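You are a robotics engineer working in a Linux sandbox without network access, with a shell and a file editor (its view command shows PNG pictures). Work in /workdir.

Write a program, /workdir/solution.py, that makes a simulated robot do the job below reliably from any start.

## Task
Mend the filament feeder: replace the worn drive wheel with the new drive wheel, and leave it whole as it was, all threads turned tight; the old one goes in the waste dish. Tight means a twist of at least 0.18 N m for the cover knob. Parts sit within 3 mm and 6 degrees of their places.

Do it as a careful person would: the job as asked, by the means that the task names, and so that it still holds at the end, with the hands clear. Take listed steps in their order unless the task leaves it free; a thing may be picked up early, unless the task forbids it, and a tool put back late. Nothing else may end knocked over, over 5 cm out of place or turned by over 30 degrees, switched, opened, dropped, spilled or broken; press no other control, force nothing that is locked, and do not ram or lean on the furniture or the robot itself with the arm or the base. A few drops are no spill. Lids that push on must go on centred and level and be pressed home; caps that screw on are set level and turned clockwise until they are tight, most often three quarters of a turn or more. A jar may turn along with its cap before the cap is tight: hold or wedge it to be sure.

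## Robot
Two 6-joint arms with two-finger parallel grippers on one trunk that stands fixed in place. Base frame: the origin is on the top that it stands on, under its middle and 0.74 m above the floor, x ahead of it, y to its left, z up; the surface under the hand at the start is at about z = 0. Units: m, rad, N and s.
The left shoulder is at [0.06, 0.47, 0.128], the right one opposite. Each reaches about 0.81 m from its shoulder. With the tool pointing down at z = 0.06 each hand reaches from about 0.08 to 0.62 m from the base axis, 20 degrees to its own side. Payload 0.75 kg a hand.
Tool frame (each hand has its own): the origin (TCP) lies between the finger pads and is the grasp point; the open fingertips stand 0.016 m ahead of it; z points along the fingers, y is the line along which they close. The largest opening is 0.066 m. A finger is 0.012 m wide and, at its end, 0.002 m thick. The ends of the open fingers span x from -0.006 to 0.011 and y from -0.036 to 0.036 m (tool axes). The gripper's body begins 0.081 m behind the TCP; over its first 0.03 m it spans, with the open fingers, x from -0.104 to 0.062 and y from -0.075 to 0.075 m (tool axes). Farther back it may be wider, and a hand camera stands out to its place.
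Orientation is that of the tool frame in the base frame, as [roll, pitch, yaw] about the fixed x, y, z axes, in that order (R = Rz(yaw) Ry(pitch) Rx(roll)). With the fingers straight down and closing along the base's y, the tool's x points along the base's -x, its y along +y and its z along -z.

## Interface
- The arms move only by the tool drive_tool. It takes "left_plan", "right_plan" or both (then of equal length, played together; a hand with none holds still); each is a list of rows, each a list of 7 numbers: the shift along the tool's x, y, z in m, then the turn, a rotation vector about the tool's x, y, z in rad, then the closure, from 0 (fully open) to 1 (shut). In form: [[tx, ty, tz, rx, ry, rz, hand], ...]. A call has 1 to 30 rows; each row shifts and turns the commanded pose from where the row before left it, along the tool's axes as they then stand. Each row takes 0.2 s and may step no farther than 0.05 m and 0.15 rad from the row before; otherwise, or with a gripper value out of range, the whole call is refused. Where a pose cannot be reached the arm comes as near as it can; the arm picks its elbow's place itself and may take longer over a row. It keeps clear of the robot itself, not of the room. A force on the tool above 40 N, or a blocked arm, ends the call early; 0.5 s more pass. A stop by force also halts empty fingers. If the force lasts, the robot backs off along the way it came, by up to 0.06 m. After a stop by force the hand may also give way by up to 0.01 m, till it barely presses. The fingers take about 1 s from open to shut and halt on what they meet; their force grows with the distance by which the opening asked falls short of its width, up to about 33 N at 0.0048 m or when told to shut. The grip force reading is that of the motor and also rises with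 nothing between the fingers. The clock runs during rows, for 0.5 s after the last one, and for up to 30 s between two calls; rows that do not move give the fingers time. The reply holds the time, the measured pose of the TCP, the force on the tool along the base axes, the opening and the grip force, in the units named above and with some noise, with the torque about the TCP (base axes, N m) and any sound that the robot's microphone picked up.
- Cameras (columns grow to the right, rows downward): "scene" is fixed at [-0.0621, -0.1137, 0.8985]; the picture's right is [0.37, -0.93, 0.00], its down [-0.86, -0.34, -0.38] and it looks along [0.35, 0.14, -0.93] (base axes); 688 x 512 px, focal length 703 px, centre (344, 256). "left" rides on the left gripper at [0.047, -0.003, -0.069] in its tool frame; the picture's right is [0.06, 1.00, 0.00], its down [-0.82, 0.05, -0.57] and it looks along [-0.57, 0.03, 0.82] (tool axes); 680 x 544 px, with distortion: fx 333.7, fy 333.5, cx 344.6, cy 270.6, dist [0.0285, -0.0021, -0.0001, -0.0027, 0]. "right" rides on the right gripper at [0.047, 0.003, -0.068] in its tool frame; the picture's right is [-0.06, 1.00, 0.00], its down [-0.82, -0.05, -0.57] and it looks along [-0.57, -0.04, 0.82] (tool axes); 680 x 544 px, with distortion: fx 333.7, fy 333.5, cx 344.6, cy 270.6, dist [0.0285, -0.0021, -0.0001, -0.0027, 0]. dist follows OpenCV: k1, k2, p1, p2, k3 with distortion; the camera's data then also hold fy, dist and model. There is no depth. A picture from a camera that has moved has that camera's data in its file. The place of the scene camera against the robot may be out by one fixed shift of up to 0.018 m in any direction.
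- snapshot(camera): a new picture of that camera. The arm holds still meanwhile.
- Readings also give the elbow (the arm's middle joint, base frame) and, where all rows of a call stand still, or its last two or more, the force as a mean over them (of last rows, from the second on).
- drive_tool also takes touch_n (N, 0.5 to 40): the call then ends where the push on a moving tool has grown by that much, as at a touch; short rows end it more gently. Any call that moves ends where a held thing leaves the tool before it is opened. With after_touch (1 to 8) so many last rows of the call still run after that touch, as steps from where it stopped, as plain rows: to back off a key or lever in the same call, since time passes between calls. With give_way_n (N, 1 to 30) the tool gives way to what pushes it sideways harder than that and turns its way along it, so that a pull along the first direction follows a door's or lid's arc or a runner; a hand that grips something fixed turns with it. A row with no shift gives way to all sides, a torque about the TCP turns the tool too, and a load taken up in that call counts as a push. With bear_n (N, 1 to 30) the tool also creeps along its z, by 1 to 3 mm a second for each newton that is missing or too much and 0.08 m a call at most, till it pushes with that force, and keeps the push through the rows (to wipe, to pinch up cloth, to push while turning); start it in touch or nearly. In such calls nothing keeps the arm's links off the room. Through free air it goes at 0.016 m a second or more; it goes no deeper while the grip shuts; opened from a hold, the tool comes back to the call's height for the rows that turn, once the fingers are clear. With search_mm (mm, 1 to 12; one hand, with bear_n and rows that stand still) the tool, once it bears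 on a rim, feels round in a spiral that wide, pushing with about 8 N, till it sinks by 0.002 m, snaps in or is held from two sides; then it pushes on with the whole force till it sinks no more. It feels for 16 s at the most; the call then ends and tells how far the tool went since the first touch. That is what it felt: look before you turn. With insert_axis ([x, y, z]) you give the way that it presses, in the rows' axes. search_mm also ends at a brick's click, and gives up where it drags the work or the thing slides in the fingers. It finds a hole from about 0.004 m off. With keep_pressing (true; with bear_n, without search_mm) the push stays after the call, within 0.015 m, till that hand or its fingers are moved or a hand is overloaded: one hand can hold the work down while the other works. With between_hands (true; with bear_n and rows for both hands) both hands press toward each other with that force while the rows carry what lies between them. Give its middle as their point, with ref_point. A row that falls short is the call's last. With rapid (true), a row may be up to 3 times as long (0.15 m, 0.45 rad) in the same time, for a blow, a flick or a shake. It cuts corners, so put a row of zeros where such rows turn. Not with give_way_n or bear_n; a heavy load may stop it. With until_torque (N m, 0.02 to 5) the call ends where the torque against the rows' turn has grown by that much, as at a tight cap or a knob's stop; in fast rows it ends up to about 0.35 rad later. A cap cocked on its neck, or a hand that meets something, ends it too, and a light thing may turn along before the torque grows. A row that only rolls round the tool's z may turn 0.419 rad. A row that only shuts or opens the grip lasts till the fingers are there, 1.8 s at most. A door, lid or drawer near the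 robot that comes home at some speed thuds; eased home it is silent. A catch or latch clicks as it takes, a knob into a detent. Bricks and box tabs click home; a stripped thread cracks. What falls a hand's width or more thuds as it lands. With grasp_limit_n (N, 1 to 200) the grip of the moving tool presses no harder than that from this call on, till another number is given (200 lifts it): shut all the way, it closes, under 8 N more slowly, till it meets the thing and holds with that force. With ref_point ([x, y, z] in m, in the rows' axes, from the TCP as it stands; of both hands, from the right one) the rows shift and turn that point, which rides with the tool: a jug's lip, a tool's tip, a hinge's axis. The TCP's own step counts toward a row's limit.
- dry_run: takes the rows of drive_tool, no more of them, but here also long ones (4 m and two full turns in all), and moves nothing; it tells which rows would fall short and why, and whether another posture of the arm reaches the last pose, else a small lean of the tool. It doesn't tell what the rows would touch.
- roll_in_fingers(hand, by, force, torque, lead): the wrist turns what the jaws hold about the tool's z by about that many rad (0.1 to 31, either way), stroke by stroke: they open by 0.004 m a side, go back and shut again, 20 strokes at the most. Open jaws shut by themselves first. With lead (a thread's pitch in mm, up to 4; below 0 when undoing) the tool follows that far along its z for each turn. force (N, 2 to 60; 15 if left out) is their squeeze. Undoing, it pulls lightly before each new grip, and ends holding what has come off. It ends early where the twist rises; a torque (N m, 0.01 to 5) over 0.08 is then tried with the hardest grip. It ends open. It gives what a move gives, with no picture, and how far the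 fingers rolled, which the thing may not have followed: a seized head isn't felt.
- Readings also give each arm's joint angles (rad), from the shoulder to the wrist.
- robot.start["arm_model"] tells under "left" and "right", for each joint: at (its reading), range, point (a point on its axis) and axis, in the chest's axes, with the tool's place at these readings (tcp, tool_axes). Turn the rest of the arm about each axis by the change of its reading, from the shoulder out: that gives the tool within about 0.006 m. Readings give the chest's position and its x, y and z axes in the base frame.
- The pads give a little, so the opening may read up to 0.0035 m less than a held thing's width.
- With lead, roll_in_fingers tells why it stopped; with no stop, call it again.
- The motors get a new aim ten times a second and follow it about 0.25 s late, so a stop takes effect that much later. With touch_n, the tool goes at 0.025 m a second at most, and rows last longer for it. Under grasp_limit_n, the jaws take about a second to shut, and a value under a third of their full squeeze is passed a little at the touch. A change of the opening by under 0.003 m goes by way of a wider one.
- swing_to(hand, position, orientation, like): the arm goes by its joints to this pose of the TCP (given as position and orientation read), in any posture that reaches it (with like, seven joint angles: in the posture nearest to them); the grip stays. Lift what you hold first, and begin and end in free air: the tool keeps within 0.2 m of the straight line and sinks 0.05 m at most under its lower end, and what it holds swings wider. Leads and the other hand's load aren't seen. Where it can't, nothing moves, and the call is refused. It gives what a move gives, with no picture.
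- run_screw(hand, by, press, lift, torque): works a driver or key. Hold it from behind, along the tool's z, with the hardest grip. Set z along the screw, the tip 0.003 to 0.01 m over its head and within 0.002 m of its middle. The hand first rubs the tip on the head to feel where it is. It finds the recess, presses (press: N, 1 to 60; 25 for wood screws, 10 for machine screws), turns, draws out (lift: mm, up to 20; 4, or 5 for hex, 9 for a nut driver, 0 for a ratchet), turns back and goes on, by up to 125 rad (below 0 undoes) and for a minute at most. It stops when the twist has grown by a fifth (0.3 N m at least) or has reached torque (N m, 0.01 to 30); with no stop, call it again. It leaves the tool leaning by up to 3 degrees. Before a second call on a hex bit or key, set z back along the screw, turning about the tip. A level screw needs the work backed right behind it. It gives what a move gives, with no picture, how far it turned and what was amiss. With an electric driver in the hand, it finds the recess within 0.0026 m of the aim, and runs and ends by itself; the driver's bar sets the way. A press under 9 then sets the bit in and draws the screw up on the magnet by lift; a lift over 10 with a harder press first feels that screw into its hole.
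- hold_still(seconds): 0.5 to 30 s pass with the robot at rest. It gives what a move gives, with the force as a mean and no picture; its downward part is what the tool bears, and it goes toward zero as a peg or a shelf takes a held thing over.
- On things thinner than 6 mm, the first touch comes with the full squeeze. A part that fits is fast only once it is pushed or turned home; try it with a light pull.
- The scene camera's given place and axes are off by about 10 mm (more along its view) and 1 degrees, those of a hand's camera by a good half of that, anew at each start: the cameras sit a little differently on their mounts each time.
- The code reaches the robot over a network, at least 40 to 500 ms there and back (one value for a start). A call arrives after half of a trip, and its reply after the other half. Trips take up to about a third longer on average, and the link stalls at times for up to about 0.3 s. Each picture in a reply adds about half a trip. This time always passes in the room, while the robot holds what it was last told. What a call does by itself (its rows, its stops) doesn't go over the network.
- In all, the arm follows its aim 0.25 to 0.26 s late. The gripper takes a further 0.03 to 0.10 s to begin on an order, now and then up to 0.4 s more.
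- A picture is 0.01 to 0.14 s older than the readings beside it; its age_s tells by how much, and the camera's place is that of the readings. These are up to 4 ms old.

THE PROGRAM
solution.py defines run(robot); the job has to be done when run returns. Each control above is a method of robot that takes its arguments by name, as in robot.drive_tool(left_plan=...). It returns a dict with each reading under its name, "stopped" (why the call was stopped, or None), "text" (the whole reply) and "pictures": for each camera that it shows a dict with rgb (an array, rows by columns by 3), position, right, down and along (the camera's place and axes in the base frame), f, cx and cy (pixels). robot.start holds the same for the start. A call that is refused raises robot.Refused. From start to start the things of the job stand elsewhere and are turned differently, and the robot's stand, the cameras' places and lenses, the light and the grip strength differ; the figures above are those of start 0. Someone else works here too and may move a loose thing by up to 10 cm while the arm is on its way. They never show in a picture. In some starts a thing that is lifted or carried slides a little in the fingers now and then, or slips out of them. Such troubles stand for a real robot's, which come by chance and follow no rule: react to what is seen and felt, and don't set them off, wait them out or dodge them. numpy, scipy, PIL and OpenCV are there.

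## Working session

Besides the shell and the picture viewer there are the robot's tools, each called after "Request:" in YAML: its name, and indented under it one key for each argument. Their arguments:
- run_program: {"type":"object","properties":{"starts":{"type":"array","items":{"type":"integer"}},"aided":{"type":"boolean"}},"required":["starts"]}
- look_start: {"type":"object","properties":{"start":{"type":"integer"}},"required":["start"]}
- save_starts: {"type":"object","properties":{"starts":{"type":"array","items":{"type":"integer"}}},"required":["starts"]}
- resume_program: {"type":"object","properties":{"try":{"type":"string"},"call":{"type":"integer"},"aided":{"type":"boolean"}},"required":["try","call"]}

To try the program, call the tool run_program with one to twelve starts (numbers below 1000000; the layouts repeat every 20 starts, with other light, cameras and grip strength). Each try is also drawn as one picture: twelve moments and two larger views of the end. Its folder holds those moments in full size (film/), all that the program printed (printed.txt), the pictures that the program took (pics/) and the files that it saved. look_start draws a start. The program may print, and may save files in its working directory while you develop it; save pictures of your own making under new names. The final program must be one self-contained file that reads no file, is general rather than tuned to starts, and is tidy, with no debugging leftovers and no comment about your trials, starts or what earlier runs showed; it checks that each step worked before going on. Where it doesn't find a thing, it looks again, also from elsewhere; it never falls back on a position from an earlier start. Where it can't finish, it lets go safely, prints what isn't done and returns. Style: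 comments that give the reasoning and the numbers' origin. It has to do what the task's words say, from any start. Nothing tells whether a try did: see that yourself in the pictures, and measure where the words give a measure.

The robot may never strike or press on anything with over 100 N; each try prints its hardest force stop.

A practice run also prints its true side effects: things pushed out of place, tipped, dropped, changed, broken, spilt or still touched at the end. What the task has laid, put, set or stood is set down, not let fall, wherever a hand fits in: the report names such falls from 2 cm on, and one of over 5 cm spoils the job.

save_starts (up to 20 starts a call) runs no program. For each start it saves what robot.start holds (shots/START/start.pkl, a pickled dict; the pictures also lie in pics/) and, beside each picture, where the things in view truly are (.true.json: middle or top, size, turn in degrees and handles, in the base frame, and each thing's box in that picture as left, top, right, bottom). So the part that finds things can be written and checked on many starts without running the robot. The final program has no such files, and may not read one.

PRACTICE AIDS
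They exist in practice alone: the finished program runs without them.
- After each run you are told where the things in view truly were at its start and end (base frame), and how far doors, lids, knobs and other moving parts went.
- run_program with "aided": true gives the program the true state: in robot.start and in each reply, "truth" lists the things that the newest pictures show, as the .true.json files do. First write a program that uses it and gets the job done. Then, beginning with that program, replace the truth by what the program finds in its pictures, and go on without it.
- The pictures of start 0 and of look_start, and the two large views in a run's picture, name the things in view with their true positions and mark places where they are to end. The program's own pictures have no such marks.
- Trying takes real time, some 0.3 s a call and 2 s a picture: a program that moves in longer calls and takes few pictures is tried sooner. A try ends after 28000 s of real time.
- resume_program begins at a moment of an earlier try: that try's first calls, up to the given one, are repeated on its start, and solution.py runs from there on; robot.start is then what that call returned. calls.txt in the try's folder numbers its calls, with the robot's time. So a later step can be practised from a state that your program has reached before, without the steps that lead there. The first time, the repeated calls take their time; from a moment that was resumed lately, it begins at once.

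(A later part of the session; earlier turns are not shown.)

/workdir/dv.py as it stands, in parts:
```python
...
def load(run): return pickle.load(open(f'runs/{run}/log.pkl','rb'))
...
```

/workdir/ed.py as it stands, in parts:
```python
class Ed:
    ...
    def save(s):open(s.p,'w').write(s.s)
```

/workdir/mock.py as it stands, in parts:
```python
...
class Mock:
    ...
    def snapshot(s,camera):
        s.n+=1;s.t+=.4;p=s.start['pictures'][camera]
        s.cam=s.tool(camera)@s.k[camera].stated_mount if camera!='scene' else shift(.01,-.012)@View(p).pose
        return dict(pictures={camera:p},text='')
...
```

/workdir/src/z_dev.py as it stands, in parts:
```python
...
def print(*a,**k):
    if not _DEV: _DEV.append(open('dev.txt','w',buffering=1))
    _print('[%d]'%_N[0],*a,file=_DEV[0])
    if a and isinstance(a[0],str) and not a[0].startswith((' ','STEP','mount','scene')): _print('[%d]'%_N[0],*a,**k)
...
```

Request:
run_program:
  starts: [908,909,910,911,912,913,914,915,916,917,918,919]

```text
start 908: the program ran to its end; ended at 971 s after 576 calls; force stops 0; side effects: none; picture: runs/061_start908/film.png
truly, at the start (base frame, m): filament feeder middle [0.145, 0.0, 0.05], turned -54.0 degrees; new drive wheel middle [0.079, -0.213, 0.008], turned -143.0 degrees; feeder cover middle [0.144, 0.0, 0.082], turned -54.0 degrees; cover knob middle [0.128, -0.012, 0.092], turned -54.0 degrees; worn drive wheel middle [0.145, 0.0, 0.068], turned -54.0 degrees; waste top [0.141, 0.213, 0.004], turned -89.0 degrees; spares dish middle [0.212, -0.3, 0.007], turned -83.0 degrees; waste dish middle [0.141, 0.213, 0.011], turned -89.0 degrees
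truly, at the end (base frame, m): filament feeder middle [0.144, 0.0, 0.05], turned -54.0 degrees; new drive wheel middle [0.144, 0.0, 0.068], turned 170.0 degrees; feeder cover middle [0.144, -0.001, 0.082], turned -55.0 degrees; cover knob middle [0.128, -0.012, 0.092], turned -1.0 degrees; worn drive wheel middle [0.147, 0.209, 0.012], turned -88.0 degrees; waste top [0.141, 0.212, 0.004], turned -89.0 degrees; spares dish middle [0.212, -0.3, 0.007], turned -83.0 degrees; waste dish middle [0.141, 0.212, 0.011], turned -89.0 degrees
Done.

start 909: the program ran to its end; ended at 803 s after 464 calls; force stops 0; side effects: none; picture: runs/061_start909/film.png
truly, at the start (base frame, m): filament feeder middle [0.346, -0.071, 0.05], turned 90.0 degrees; new drive wheel middle [0.157, 0.015, 0.008], turned 85.0 degrees; feeder cover middle [0.347, -0.071, 0.082], turned 90.0 degrees; cover knob middle [0.367, -0.071, 0.092], turned 90.0 degrees; worn drive wheel middle [0.346, -0.071, 0.068], turned 90.0 degrees; waste top [0.232, -0.277, 0.004], turned 65.0 degrees; spares dish middle [0.329, 0.188, 0.007], turned 80.0 degrees; waste dish middle [0.232, -0.277, 0.011], turned 65.0 degrees
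truly, at the end (base frame, m): filament feeder middle [0.352, -0.071, 0.05], turned 95.0 degrees; new drive wheel middle [0.353, -0.071, 0.068], turned 12.0 degrees; feeder cover middle [0.354, -0.071, 0.082], turned 95.0 degrees; cover knob middle [0.373, -0.069, 0.092], turned 107.0 degrees; worn drive wheel middle [0.233, -0.27, 0.012], turned 68.0 degrees; waste top [0.233, -0.275, 0.004], turned 65.0 degrees; waste dish middle [0.233, -0.275, 0.011], turned 65.0 degrees; green wiping cloth middle [0.344, -0.732, 0.023], its own corners [[0.383, -0.837, 0.002], [0.379, -0.749, 0.001], [0.279, -0.653, 0.001], [0.372, -0.778, 0.024]], 18% lying open; spares dish middle [0.329, 0.188, 0.007], turned 80.0 degrees
Trouble: the knob is not where it was.
Done.

start 910: the program ran to its end; ended at 841 s after 487 calls; force stops 0; side effects: none; picture: runs/061_start910/film.png
truly, at the start (base frame, m): filament feeder middle [0.233, -0.06, 0.05], turned 49.0 degrees; new drive wheel middle [0.254, 0.157, 0.014], turned -22.0 degrees; feeder cover middle [0.233, -0.061, 0.082], turned 49.0 degrees; cover knob middle [0.248, -0.074, 0.092], turned 49.0 degrees; worn drive wheel middle [0.233, -0.06, 0.068], turned 49.0 degrees; waste top [0.252, -0.237, 0.004], turned 82.0 degrees; spares dish middle [0.226, 0.142, 0.007], turned 106.0 degrees; waste dish middle [0.252, -0.237, 0.011], turned 82.0 degrees
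truly, at the end (base frame, m): filament feeder middle [0.238, -0.06, 0.05], turned 54.0 degrees; new drive wheel middle [0.239, -0.06, 0.068], turned 106.0 degrees; feeder cover middle [0.24, -0.06, 0.082], turned 54.0 degrees; cover knob middle [0.255, -0.072, 0.092], turned -173.0 degrees; worn drive wheel middle [0.255, -0.232, 0.012], turned -103.0 degrees; waste top [0.253, -0.237, 0.004], turned 82.0 degrees; waste dish middle [0.253, -0.237, 0.011], turned 82.0 degrees; spares dish middle [0.226, 0.142, 0.007], turned 106.0 degrees
Done.

start 911: the program ran to its end; ended at 937 s after 566 calls; force stops 0; side effects: none; picture: runs/061_start911/film.png
truly, at the start (base frame, m): filament feeder middle [0.326, 0.031, 0.05], turned -50.0 degrees; new drive wheel middle [0.29, -0.163, 0.008], turned 20.0 degrees; feeder cover middle [0.325, 0.03, 0.082], turned -50.0 degrees; cover knob middle [0.31, 0.018, 0.092], turned -50.0 degrees; worn drive wheel middle [0.326, 0.031, 0.068], turned -50.0 degrees; waste top [0.13, 0.172, 0.004], turned -78.0 degrees; waste dish middle [0.13, 0.172, 0.011], turned -78.0 degrees; spares dish middle [0.174, -0.294, 0.007], turned -112.0 degrees
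truly, at the end (base frame, m): filament feeder middle [0.323, 0.028, 0.05], turned -50.0 degrees; new drive wheel middle [0.323, 0.028, 0.068], turned -3.0 degrees; feeder cover middle [0.323, 0.027, 0.082], turned 130.0 degrees; cover knob middle [0.308, 0.015, 0.092], turned 43.0 degrees; worn drive wheel middle [0.135, 0.17, 0.012], turned 103.0 degrees; waste top [0.131, 0.17, 0.004], turned -78.0 degrees; spares dish middle [0.174, -0.294, 0.007], turned -112.0 degrees; waste dish middle [0.131, 0.17, 0.011], turned -78.0 degrees
Trouble: the left arm stopped: stopped in row 3 (left hand): the held thing left the tool; the commanded pose is now the measured one.
Trouble: the left arm stopped: stopped in row 8 (left hand): the held thing left the tool; the commanded pose is now the measured one.
Done.

start 912: the program ran to its end; ended at 804 s after 456 calls; force stops 0; side effects: none; picture: runs/061_start912/film.png
truly, at the start (base frame, m): filament feeder middle [0.228, -0.024, 0.05], turned 139.0 degrees; new drive wheel middle [0.219, 0.183, 0.008], turned 71.0 degrees; feeder cover middle [0.228, -0.023, 0.082], turned 139.0 degrees; cover knob middle [0.241, -0.008, 0.092], turned 139.0 degrees; worn drive wheel middle [0.228, -0.024, 0.068], turned 139.0 degrees; waste top [0.302, -0.221, 0.004], turned 101.0 degrees; waste dish middle [0.302, -0.221, 0.011], turned 101.0 degrees; spares dish middle [0.309, 0.177, 0.007], turned 77.0 degrees
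truly, at the end (base frame, m): filament feeder middle [0.228, -0.023, 0.05], turned 140.0 degrees; new drive wheel middle [0.228, -0.023, 0.068], turned -49.0 degrees; feeder cover middle [0.229, -0.022, 0.082], turned 140.0 degrees; cover knob middle [0.241, -0.007, 0.092], turned -98.0 degrees; worn drive wheel middle [0.307, -0.221, 0.012], turned 102.0 degrees; waste top [0.303, -0.22, 0.004], turned 101.0 degrees; waste dish middle [0.303, -0.22, 0.011], turned 101.0 degrees; green wiping cloth middle [0.344, -0.732, 0.023], its own corners [[0.383, -0.837, 0.002], [0.379, -0.749, 0.001], [0.279, -0.653, 0.001], [0.372, -0.778, 0.024]], 18% lying open; spares dish middle [0.309, 0.177, 0.007], turned 77.0 degrees; cloth tray middle [0.062, -0.725, 0.013], turned 90.0 degrees
Done.

start 913: the program ran to its end; ended at 704 s after 502 calls; force stops 0; side effects: none; picture: runs/061_start913/film.png
truly, at the start (base frame, m): filament feeder middle [0.36, -0.088, 0.05], turned 72.0 degrees; new drive wheel middle [0.128, 0.223, 0.008], turned 152.0 degrees; feeder cover middle [0.361, -0.088, 0.082], turned 72.0 degrees; cover knob middle [0.379, -0.094, 0.092], turned 72.0 degrees; worn drive wheel middle [0.36, -0.088, 0.068], turned 72.0 degrees; waste top [0.247, -0.253, 0.004], turned 68.0 degrees; spares dish middle [0.276, 0.187, 0.007], turned 73.0 degrees; waste dish middle [0.247, -0.253, 0.011], turned 68.0 degrees
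truly, at the end (base frame, m): filament feeder middle [0.363, -0.09, 0.05], turned 71.0 degrees; new drive wheel middle [0.363, -0.09, 0.068], turned 25.0 degrees; feeder cover middle [0.364, -0.09, 0.082], turned 71.0 degrees; cover knob middle [0.382, -0.097, 0.092], turned 163.0 degrees; worn drive wheel middle [0.247, -0.249, 0.012], turned 172.0 degrees; waste top [0.247, -0.252, 0.004], turned 68.0 degrees; waste dish middle [0.247, -0.252, 0.011], turned 68.0 degrees; spares dish middle [0.276, 0.187, 0.007], turned 73.0 degrees
Done.

start 914: the program ran to its end; ended at 713 s after 471 calls; force stops 0; side effects: none; picture: runs/061_start914/film.png
truly, at the start (base frame, m): filament feeder middle [0.277, -0.024, 0.05], turned 58.0 degrees; new drive wheel middle [0.125, 0.089, 0.008], turned -76.0 degrees; feeder cover middle [0.278, -0.025, 0.082], turned 58.0 degrees; cover knob middle [0.295, -0.035, 0.092], turned 58.0 degrees; waste top [0.321, -0.25, 0.004], turned 93.0 degrees; waste dish middle [0.321, -0.25, 0.011], turned 93.0 degrees; spares dish middle [0.273, 0.245, 0.007], turned 113.0 degrees
truly, at the end (base frame, m): filament feeder middle [0.283, -0.025, 0.05], turned 60.0 degrees; new drive wheel middle [0.283, -0.025, 0.068], turned -37.0 degrees; feeder cover middle [0.284, -0.025, 0.082], turned 61.0 degrees; cover knob middle [0.301, -0.035, 0.092], turned 164.0 degrees; worn drive wheel middle [0.324, -0.246, 0.012], turned -80.0 degrees; waste top [0.321, -0.246, 0.004], turned 93.0 degrees; waste dish middle [0.321, -0.246, 0.011], turned 93.0 degrees; spares dish middle [0.273, 0.245, 0.007], turned 113.0 degrees; green wiping cloth middle [0.344, -0.732, 0.023], its own corners [[0.383,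 -0.837, 0.002], [0.379, -0.749, 0.001], [0.279, -0.653, 0.001], [0.372, -0.778, 0.024]], 18% lying open; cloth tray middle [0.062, -0.725, 0.013], turned 90.0 degrees
Trouble: the cover is not where it was.
Done.

start 915: the program ran to its end; ended at 768 s after 470 calls; force stops 0; side effects: none; picture: runs/061_start915/film.png
truly, at the start (base frame, m): filament feeder middle [0.251, -0.042, 0.05], turned 101.0 degrees; new drive wheel middle [0.356, -0.071, 0.008], turned 40.0 degrees; feeder cover middle [0.252, -0.042, 0.082], turned 101.0 degrees; cover knob middle [0.271, -0.038, 0.092], turned 101.0 degrees; worn drive wheel middle [0.251, -0.042, 0.068], turned 101.0 degrees; waste top [0.294, -0.251, 0.004], turned 82.0 degrees; spares dish middle [0.332, 0.169, 0.007], turned 103.0 degrees; waste dish middle [0.294, -0.251, 0.011], turned 82.0 degrees
truly, at the end (base frame, m): filament feeder middle [0.257, -0.042, 0.05], turned 105.0 degrees; new drive wheel middle [0.257, -0.042, 0.068], turned -12.0 degrees; feeder cover middle [0.258, -0.042, 0.082], turned 105.0 degrees; cover knob middle [0.277, -0.037, 0.092], turned -150.0 degrees; worn drive wheel middle [0.293, -0.245, 0.012], turned 81.0 degrees; waste top [0.294, -0.25, 0.004], turned 82.0 degrees; waste dish middle [0.294, -0.25, 0.011], turned 82.0 degrees; spares dish middle [0.332, 0.169, 0.007], turned 103.0 degrees
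Done.

start 916: the program ran to its end; ended at 847 s after 526 calls; force stops 0; side effects: none; picture: runs/061_start916/film.png
truly, at the start (base frame, m): filament feeder middle [0.229, -0.051, 0.05], turned 39.0 degrees; new drive wheel middle [0.339, 0.189, 0.008], turned 176.0 degrees; feeder cover middle [0.23, -0.052, 0.082], turned 39.0 degrees; cover knob middle [0.242, -0.067, 0.092], turned 39.0 degrees; worn drive wheel middle [0.229, -0.051, 0.068], turned 39.0 degrees; waste top [0.25, -0.217, 0.004], turned 67.0 degrees; spares dish middle [0.231, 0.167, 0.007], turned 61.0 degrees; waste dish middle [0.25, -0.217, 0.011], turned 67.0 degrees
truly, at the end (base frame, m): filament feeder middle [0.235, -0.055, 0.05], turned 41.0 degrees; new drive wheel middle [0.235, -0.055, 0.068], turned 149.0 degrees; feeder cover middle [0.236, -0.055, 0.082], turned 41.0 degrees; cover knob middle [0.248, -0.07, 0.092], turned 171.0 degrees; worn drive wheel middle [0.248, -0.22, 0.012], turned -137.0 degrees; waste top [0.249, -0.216, 0.004], turned 67.0 degrees; waste dish middle [0.249, -0.216, 0.011], turned 67.0 degrees; spares dish middle [0.231, 0.167, 0.007], turned 61.0 degrees
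Trouble: the left arm stopped: stopped in row 1 (left hand): the held thing left the tool; the commanded pose is now the measured one.
Done.

start 917: the program ran to its end; ended at 827 s after 494 calls; force stops 0; side effects: none; picture: runs/061_start917/film.png
truly, at the start (base frame, m): filament feeder middle [0.136, -0.071, 0.05], turned 72.0 degrees; new drive wheel middle [0.137, 0.093, 0.008], turned 44.0 degrees; feeder cover middle [0.137, -0.072, 0.082], turned 72.0 degrees; cover knob middle [0.155, -0.078, 0.092], turned 72.0 degrees; worn drive wheel middle [0.136, -0.071, 0.068], turned 72.0 degrees; waste top [0.258, -0.227, 0.004], turned 103.0 degrees; waste dish middle [0.258, -0.227, 0.011], turned 103.0 degrees; spares dish middle [0.259, 0.185, 0.007], turned 118.0 degrees
truly, at the end (base frame, m): filament feeder middle [0.138, -0.072, 0.05], turned 72.0 degrees; new drive wheel middle [0.138, -0.071, 0.068], turned -57.0 degrees; feeder cover middle [0.139, -0.071, 0.082], turned 72.0 degrees; cover knob middle [0.157, -0.078, 0.092], turned -133.0 degrees; worn drive wheel middle [0.256, -0.218, 0.012], turned 103.0 degrees; waste top [0.259, -0.225, 0.004], turned 103.0 degrees; waste dish middle [0.259, -0.225, 0.011], turned 103.0 degrees; spares dish middle [0.259, 0.185, 0.007], turned 118.0 degrees
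Trouble: the new wheel is not where it was.
Done.

start 918: the program ran to its end; ended at 655 s after 447 calls; force stops 0; side effects: none; picture: runs/061_start918/film.png
truly, at the start (base frame, m): filament feeder middle [0.308, -0.013, 0.05], turned 108.0 degrees; new drive wheel middle [0.28, 0.18, 0.014], turned 58.0 degrees; feeder cover middle [0.309, -0.012, 0.082], turned 108.0 degrees; cover knob middle [0.328, -0.007, 0.092], turned 108.0 degrees; worn drive wheel middle [0.308, -0.013, 0.068], turned 108.0 degrees; waste top [0.261, -0.168, 0.004], turned 88.0 degrees; spares dish middle [0.298, 0.14, 0.007], turned 102.0 degrees; waste dish middle [0.261, -0.168, 0.011], turned 88.0 degrees
truly, at the end (base frame, m): filament feeder middle [0.312, -0.013, 0.05], turned 111.0 degrees; new drive wheel middle [0.312, -0.013, 0.068], turned -22.0 degrees; feeder cover middle [0.313, -0.013, 0.082], turned 111.0 degrees; cover knob middle [0.331, -0.006, 0.092], turned 21.0 degrees; worn drive wheel middle [0.264, -0.163, 0.012], turned 93.0 degrees; waste top [0.262, -0.167, 0.004], turned 88.0 degrees; waste dish middle [0.262, -0.167, 0.011], turned 88.0 degrees; spares dish middle [0.298, 0.14, 0.007], turned 102.0 degrees
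Done.

start 919: the program ran to its end; ended at 778 s after 502 calls; force stops 0; side effects: none; picture: runs/061_start919/film.png
truly, at the start (base frame, m): filament feeder middle [0.367, -0.028, 0.05], turned 122.0 degrees; new drive wheel middle [0.289, 0.228, 0.014], turned -78.0 degrees; feeder cover middle [0.368, -0.028, 0.082], turned 122.0 degrees; cover knob middle [0.385, -0.017, 0.092], turned 122.0 degrees; worn drive wheel middle [0.367, -0.028, 0.068], turned 122.0 degrees; waste top [0.3, -0.206, 0.004], turned 82.0 degrees; spares dish middle [0.3, 0.188, 0.007], turned 64.0 degrees; waste dish middle [0.3, -0.206, 0.011], turned 82.0 degrees
truly, at the end (base frame, m): filament feeder middle [0.368, -0.028, 0.05], turned 123.0 degrees; new drive wheel middle [0.368, -0.028, 0.068], turned -10.0 degrees; feeder cover middle [0.369, -0.027, 0.082], turned 123.0 degrees; cover knob middle [0.385, -0.017, 0.092], turned -116.0 degrees; worn drive wheel middle [0.302, -0.203, 0.012], turned 106.0 degrees; waste top [0.301, -0.206, 0.004], turned 82.0 degrees; waste dish middle [0.301, -0.206, 0.011], turned 82.0 degrees; green wiping cloth middle [0.394, -0.732, 0.023], its own corners [[0.433, -0.837, 0.002], [0.429, -0.749, 0.001], [0.329, -0.653, 0.001], [0.422, -0.778, 0.024]], 18% lying open; spares dish middle [0.3, 0.188, 0.007], turned 64.0 degrees
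Done.
```

```bash
cd /workdir; cat runs/061_start911/printed.txt; grep -n "grasp_limit\|left the tool" runs/061_start911/calls.txt | cut -c1-200; ls runs/061_start911; ls runs/061_start911/pics | tr '\n' ' ' | cut -c1-3000; head -3 runs/061_start911/calls.txt; cat pv.py; grep -c grasp_limit runs/061_*/calls.txt
```

```text
Trouble: the left arm stopped: stopped in row 3 (left hand): the held thing left the tool; the commanded pose is now the measured one.
Trouble: the left arm stopped: stopped in row 8 (left hand): the held thing left the tool; the commanded pose is now the measured one.
Done.
calls.txt
film
film.png
pics
printed.txt
solution.py
000_left.json 000_left.png 000_right.json 000_right.png 000_scene.json 000_scene.png 003_left.json 003_left.png 010_right.json 010_right.png 013_scene.json 013_scene.png 017_left.json 017_left.png 022_left.json 022_left.png 024_left.json 024_left.png 027_left.json 027_left.png 029_left.json 029_left.png 041_left.json 041_left.png 051_left.json 051_left.png 061_left.json 061_left.png 070_left.json 070_left.png 079_left.json 079_left.png 088_left.json 088_left.png 096_left.json 096_left.png 106_left.json 106_left.png 115_left.json 115_left.png 124_left.json 124_left.png 131_left.json 131_left.png 139_left.json 139_left.png 147_left.json 147_left.png 154_left.json 154_left.png 164_left.json 164_left.png 172_left.json 172_left.png 175_left.json 175_left.png 177_left.json 177_left.png 178_scene.json 178_scene.png 182_left.json 182_left.png 193_left.json 193_left.png 198_left.json 198_left.png 201_left.json 201_left.png 203_left.json 203_left.png 207_left.json 207_left.png 209_left.json 209_left.png 211_left.json 211_left.png 212_scene.json 212_scene.png 217_left.json 217_left.png 220_left.json 220_left.png 224_left.json 224_left.png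 226_left.json 226_left.png 228_left.json 228_left.png 233_left.json 233_left.png 235_left.json 235_left.png 237_left.json 237_left.png 238_scene.json 238_scene.png 241_left.json 241_left.png 244_left.json 244_left.png 256_left.json 256_left.png 260_right.json 260_right.png 265_right.json 265_right.png 267_right.json 267_right.png 269_right.json 269_right.png 272_scene.json 272_scene.png 276_right.json 276_right.png 286_right.json 286_right.png 292_left.json 292_left.png 297_left.json 297_left.png 299_left.json 299_left.png 301_left.json 301_left.png 308_left.json 308_left.png 310_left.json 310_left.png 312_left.json 312_left.png 314_left.json 314_left.png 324_left.json 324_left.png 332_left.json 332_left.png 335_left.json 335_left.png 339_left.json 339_left.png 345_left.json 345_left.png 347_left.json 347_left.png 349_left.json 349_left.png 352_scene.json 352_scene.png 357_left.json 357_left.png 361_left.json 361_left.png 363_left.json 363_left.png 365_left.json 365_left.png 369_scene.json 369_scene.png 373_left.json 373_left.png 384_left.json 384_left.png 389_left.json 389_left.png 392_left.json 392_left.png 394_left.json 394_left.png 414_left.json 414_left.png 417_left.json 417_left.png 421_left.json 421_left.png 423_left.json 423_left.png 425_left.json 425_left.png 430_left.json 430_left.png 433_left.json 433_left.png 436_left.json 436_left.png 438_left.json 438_left.png 440_left.json 440_left.png 445_left.json 445_left.png 449_left.json 449_left.png 452_left.json 452_left.png 455_left.json 455_left.png 459_left.json 459_left.png 461_left.json 461_left.png 464_left.json 464_left.png 470_left.json 470_left.png 472_left.json 472_left.png 474_left.json 474_left.png 476_left.json 476_left.png 478_left.json 478_left.png 480_left.json 480_left.png 488_left.json 488_left.png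 491_left.json 491_left.png 497_left.json 497_left.pn
1 3.0 s drive_tool
2 4.4 s drive_tool
3 4.6 s snapshot
"""pv.py RUN first last [crop] : sheet of the hand pictures of those calls (works without log.pkl)"""
import glob,os,json,sys
from PIL import Image, ImageDraw
run,a,b=sys.argv[1],int(sys.argv[2]),int(sys.argv[3])
box=eval(sys.argv[4]) if len(sys.argv)>4 else (0,0,680,544)
calls=[l.split() for l in open(f'runs/{run}/calls.txt')]
snaps=[c for c in calls if c[3]=='snapshot']
pics=[p for p in sorted(glob.glob(f'runs/{run}/pics/*.png'),key=lambda p:int(os.path.basename(p).split('_')[0])) if not os.path.basename(p).startswith('000')]
sel=[(c,p) for c,p in zip(snaps[len(snaps)-len(pics):],pics) if a<=int(c[0])<=b]
W=450;H=int(W*(box[3]-box[1])/(box[2]-box[0]));n=min(4,len(sel))
im=Image.new('RGB',(W*n,H*((len(sel)+n-1)//n)))
for i,(c,p) in enumerate(sel):
    q=Image.open(p).crop(box).resize((W,H),Image.LANCZOS);ImageDraw.Draw(q).text((5,5),c[0],fill=(255,255,0));im.paste(q,((i%n)*W,(i//n)*H))
    print(c[0],c[1],os.path.basename(p),json.load(open(p[:-4]+'.json'))['position'])
im.save('my/a.png')
runs/061_start908/calls.txt:0
runs/061_start909/calls.txt:0
runs/061_start910/calls.txt:0
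runs/061_start911/calls.txt:0
runs/061_start912/calls.txt:0
runs/061_start913/calls.txt:0
runs/061_start914/calls.txt:0
runs/061_start915/calls.txt:0
runs/061_start916/calls.txt:0
runs/061_start917/calls.txt:0
runs/061_start918/calls.txt:0
runs/061_start919/calls.txt:0
```

View /workdir/runs/061_start911/film.png

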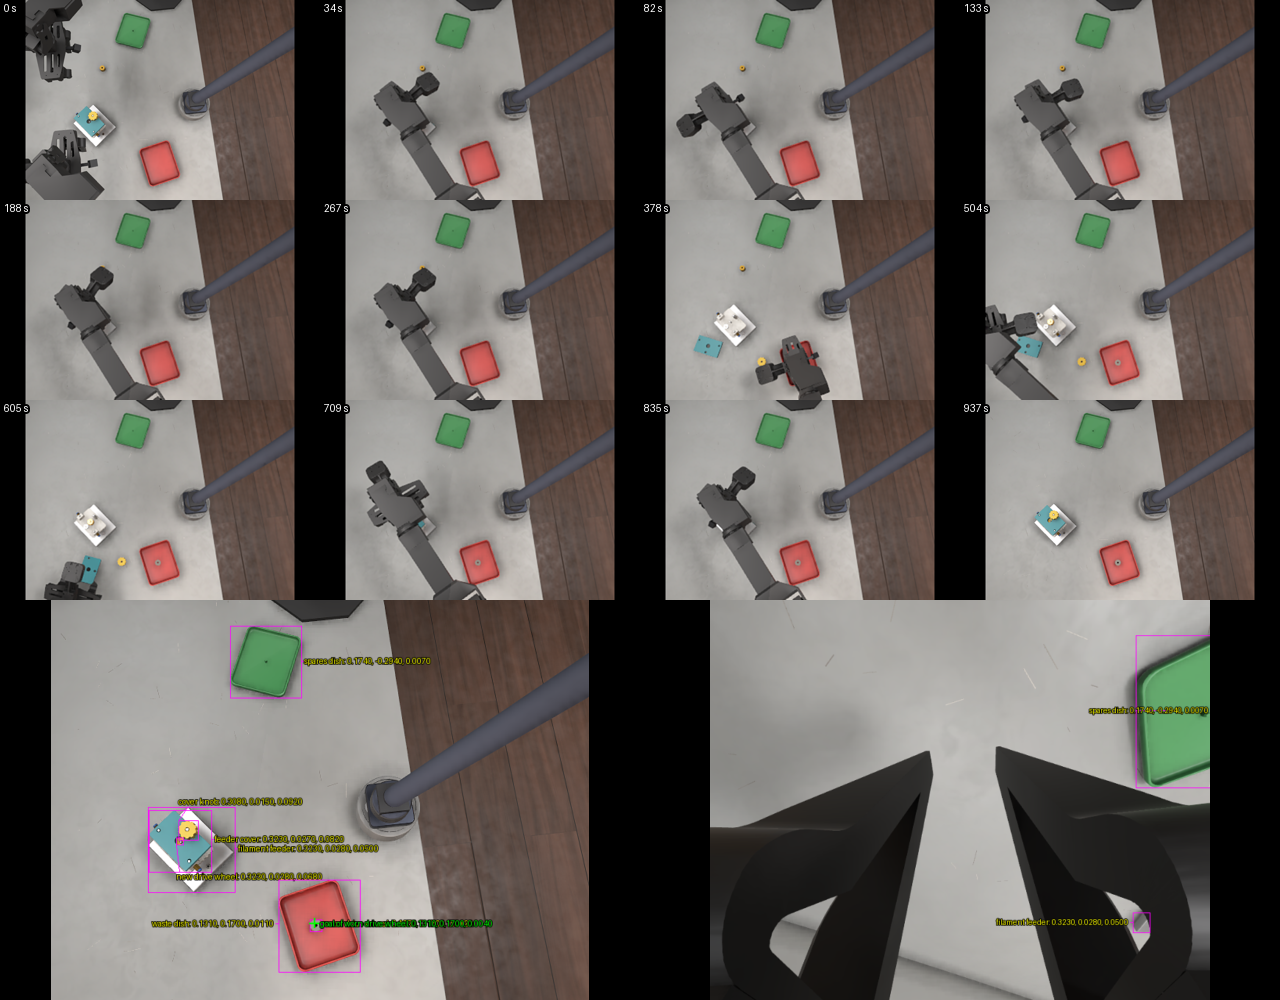

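```bash
cd /workdir; python3 - <<'EOF'
from PIL import Image, ImageDraw
import json
r='runs/061_start911/pics/'
names=['211_left','212_scene','217_left','220_left','339_left','349_left','352_scene','357_left','365_left','369_scene','373_left','384_left']
im=Image.new('RGB',(450*4,360*3))
for i,n in enumerate(names):
    q=Image.open(r+n+'.png').resize((450,360));ImageDraw.Draw(q).text((5,5),n,fill=(255,255,0));im.paste(q,((i%4)*450,(i//4)*360))
    print(n,json.load(open(r+n+'.json'))['position'])
im.save('my/a.png')
EOF
sed -n '205,222p;345,372p' runs/061_start911/calls.txt | tr '\n' ';'
```

```text
211_left [0.285, 0.0654, 0.1895]
212_scene [0.13, 0.1949, 0.9015]
217_left [0.3595, 0.0551, 0.2149]
220_left [0.2798, 0.0031, 0.2147]
339_left [0.3759, 0.0555, 0.2157]
349_left [0.4647, 0.0673, 0.0915]
352_scene [0.13, 0.1949, 0.9015]
357_left [0.3777, 0.1202, 0.2131]
365_left [0.4731, 0.0723, 0.088]
369_scene [0.13, 0.1949, 0.9015]
373_left [0.3005, 0.1552, 0.1181]
384_left [0.2966, 0.1543, 0.1252]
205 358.0 s snapshot;206 359.6 s drive_tool;207 365.2 s drive_tool;208 365.4 s snapshot;209 367.1 s drive_tool;210 368.8 s drive_tool;211 369.1 s snapshot;212 370.9 s drive_tool;213 372.1 s drive_tool;214 373.2 s drive_tool;215 374.4 s drive_tool;216 375.5 s drive_tool;217 376.7 s drive_tool;218 377.8 s drive_tool;219 379.0 s drive_tool;220 380.1 s drive_tool;221 381.5 s drive_tool;222 381.8 s snapshot;345 567.8 s drive_tool;346 569.7 s drive_tool;347 570.9 s drive_tool;348 572.6 s drive_tool;349 572.8 s snapshot;350 574.5 s drive_tool;351 574.8 s snapshot;352 576.2 s drive_tool;353 576.4 s snapshot;354 578.0 s drive_tool;355 579.5 s drive_tool;356 581.7 s drive_tool;357 587.5 s drive_tool;358 590.4 s drive_tool;359 592.2 s drive_tool;360 593.3 s drive_tool;361 595.6 s drive_tool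;362 597.2 s drive_tool;363 598.5 s drive_tool;364 599.9 s drive_tool;365 601.2 s drive_tool;366 602.7 s drive_tool;367 604.1 s drive_tool;368 605.4 s drive_tool;369 606.5 s drive_tool;370 607.7 s drive_tool;371 609.1 s drive_tool;372 609.3 s snapshot;
```

View /workdir/my/a.png

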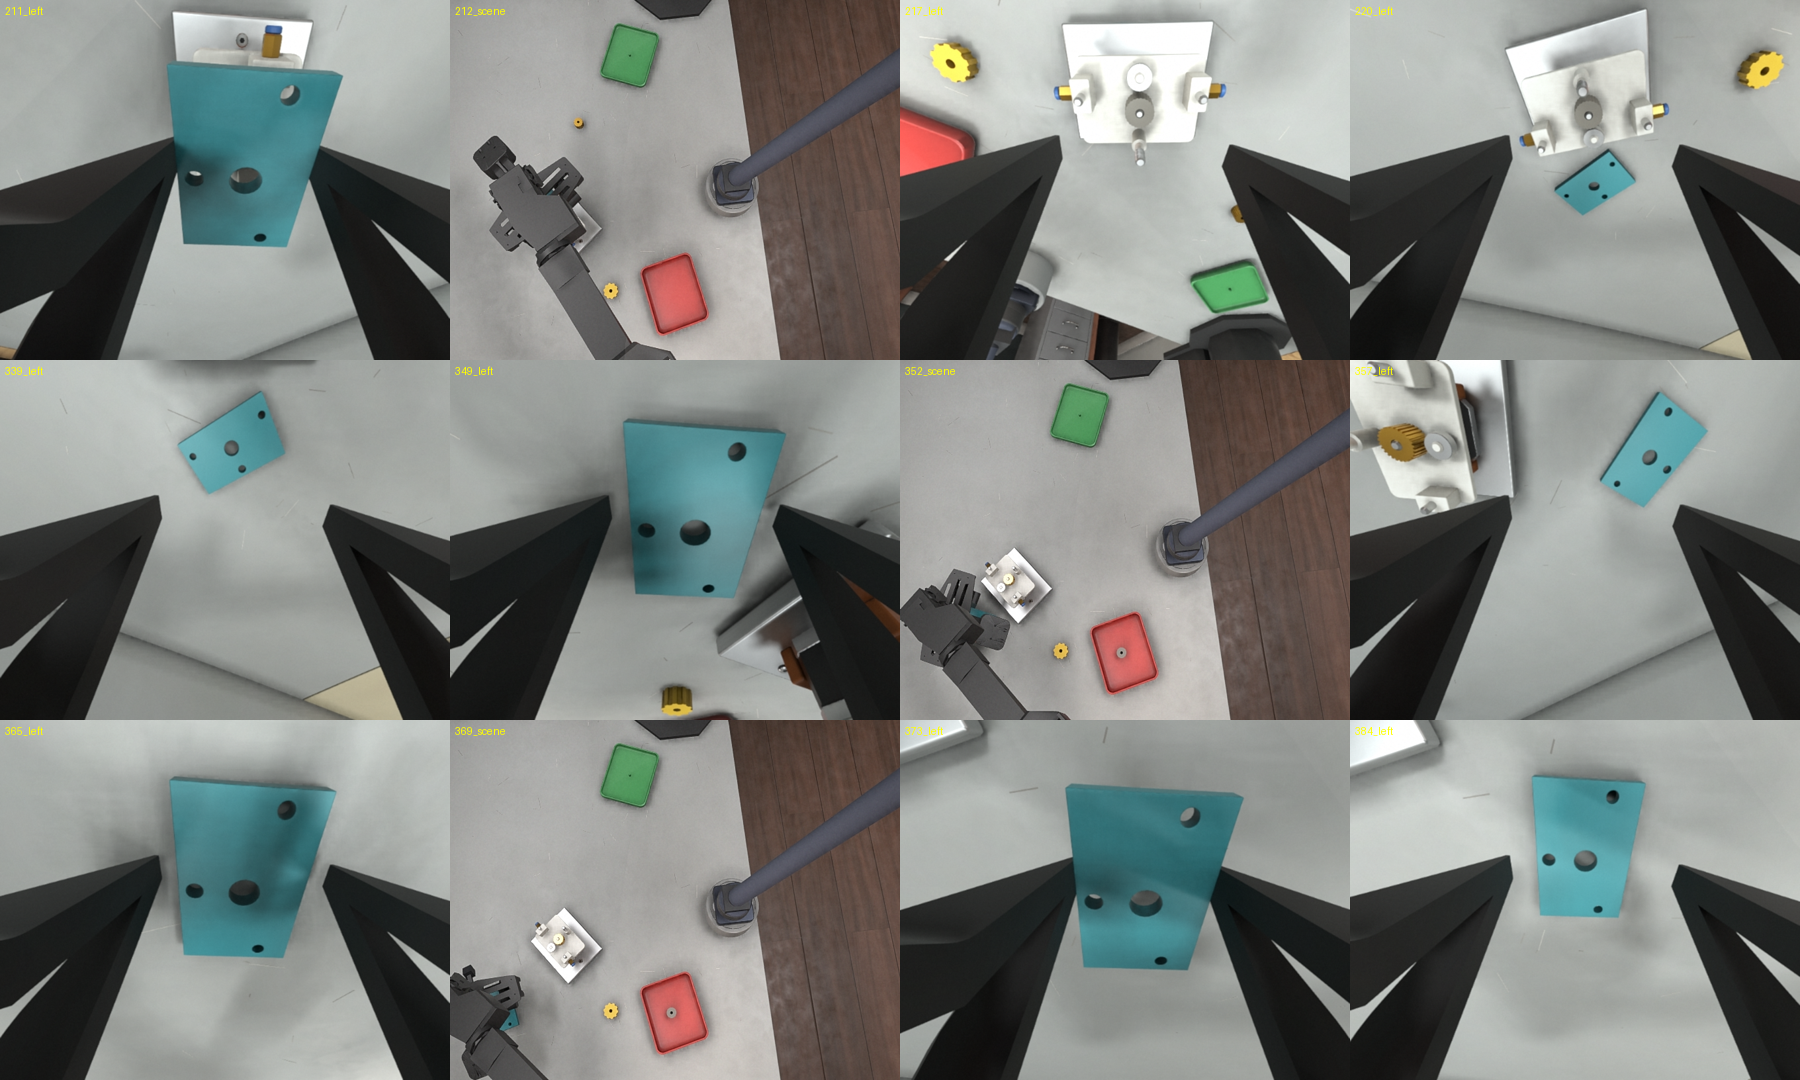

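```bash
cd /workdir; cmp solution.py old/solution_061.py && cat > solution.py <<'EOF'
def run(robot):
    for camera in ("left", "scene"):
        print([t for t in robot.snapshot(camera=camera).get("truth", []) if t["name"] == "feeder cover"])
EOF
sed -n '385,425p' runs/061_start911/calls.txt | tr '\n' ';'
```

```text
385 628.3 s drive_tool;386 630.5 s drive_tool;387 633.2 s drive_tool;388 633.5 s snapshot;389 635.5 s drive_tool;390 636.7 s drive_tool;391 636.9 s snapshot;392 638.9 s drive_tool;393 639.1 s snapshot;394 640.8 s drive_tool;395 641.0 s snapshot;396 642.8 s drive_tool;397 643.0 s snapshot;398 644.8 s drive_tool;399 645.9 s drive_tool;400 647.1 s drive_tool;401 648.2 s drive_tool;402 648.5 s snapshot;403 651.7 s drive_tool;404 652.6 s swing_to;405 653.8 s drive_tool;406 654.0 s snapshot;407 655.6 s drive_tool;408 657.2 s drive_tool;409 657.4 s snapshot;410 659.7 s drive_tool;411 661.5 s drive_tool;412 661.7 s snapshot;413 666.1 s drive_tool;414 667.7 s drive_tool;415 669.4 s drive_tool;416 669.7 s snapshot;417 671.2 s drive_tool;418 671.4 s snapshot;419 672.9 s drive_tool;420 673.2 s snapshot;421 674.9 s drive_tool;422 676.3 s drive_tool;423 678.5 s drive_tool;424 682.1 s drive_tool;425 683.2 s drive_tool;
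```

Request:
resume_program:
  try: "061_start911"
  call: 372
  aided: true

```text
start 911: the program ran to its end; ended at 610 s after 2 calls; force stops 0; side effects: none; picture: runs/062_start911/film.png
truly, at the start (base frame, m): filament feeder middle [0.326, 0.031, 0.05], turned -50.0 degrees; new drive wheel middle [0.29, -0.163, 0.008], turned 20.0 degrees; feeder cover middle [0.325, 0.03, 0.082], turned -50.0 degrees; cover knob middle [0.31, 0.018, 0.092], turned -50.0 degrees; worn drive wheel middle [0.326, 0.031, 0.068], turned -50.0 degrees; waste top [0.13, 0.172, 0.004], turned -78.0 degrees; waste dish middle [0.13, 0.172, 0.011], turned -78.0 degrees; spares dish middle [0.174, -0.294, 0.007], turned -112.0 degrees
truly, at the end (base frame, m): filament feeder middle [0.325, 0.03, 0.05], turned -51.0 degrees; new drive wheel middle [0.324, 0.03, 0.068], turned -4.0 degrees; feeder cover middle [0.349, 0.17, 0.004], turned 71.0 degrees; cover knob middle [0.248, 0.155, 0.007], turned 161.0 degrees; worn drive wheel middle [0.135, 0.17, 0.012], turned 103.0 degrees; waste top [0.131, 0.17, 0.004], turned -78.0 degrees; waste dish middle [0.131, 0.17, 0.011], turned -78.0 degrees; spares dish middle [0.174, -0.294, 0.007], turned -112.0 degrees
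[{'name': 'feeder cover', 'centre': [0.349, 0.17, 0.004], 'size': [0.08, 0.052, 0.008], 'yaw': 71.0, 'tilt': 180, 'foot_top_z': [0.0, 0.008]}]
[{'name': 'feeder cover', 'centre': [0.349, 0.17, 0.004], 'size': [0.08, 0.052, 0.008], 'yaw': 71.0, 'tilt': 180, 'foot_top_z': [0.0, 0.008]}]
```

```bash
cd /workdir; cp old/solution_061.py solution.py; cmp solution.py runs/061_start911/solution.py && echo restored
```

```text
restored
```

```bash
cd /workdir; python3 pv.py 061_start911 345 380; cp my/a.png my/turn911.png; echo; python3 - <<'EOF'
import glob,os
print(sorted(os.path.basename(p)[:-4] for p in glob.glob('runs/061_start916/pics/*scene.png')))
EOF
cmp solution.py runs/061_start911/solution.py && echo same
```

```text
349 572.8 389_left.png [0.3932, 0.1874, 0.1364]
351 574.8 392_left.png [0.3786, 0.1869, 0.1101]
353 576.4 394_left.png [0.3748, 0.1845, 0.1048]
372 609.3 414_left.png [0.3827, 0.2687, 0.1224]
375 615.0 417_left.png [0.3103, 0.2005, 0.2148]
379 621.5 421_left.png [0.3642, 0.2191, 0.1302]

['000_scene', '013_scene', '162_scene', '197_scene', '232_scene', '284_scene', '314_scene']
same
```

View /workdir/my/turn911.png

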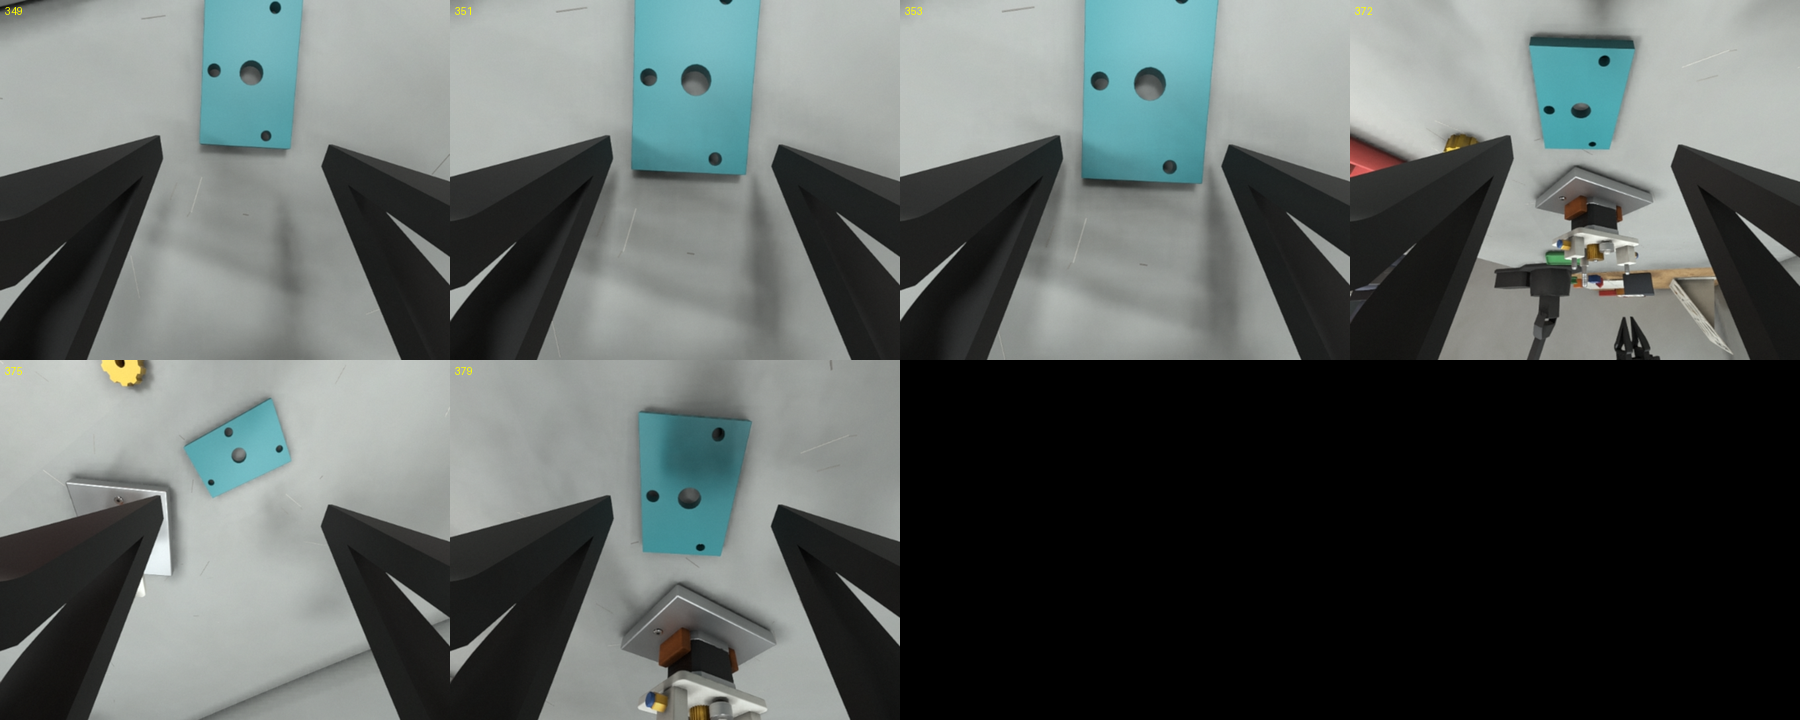

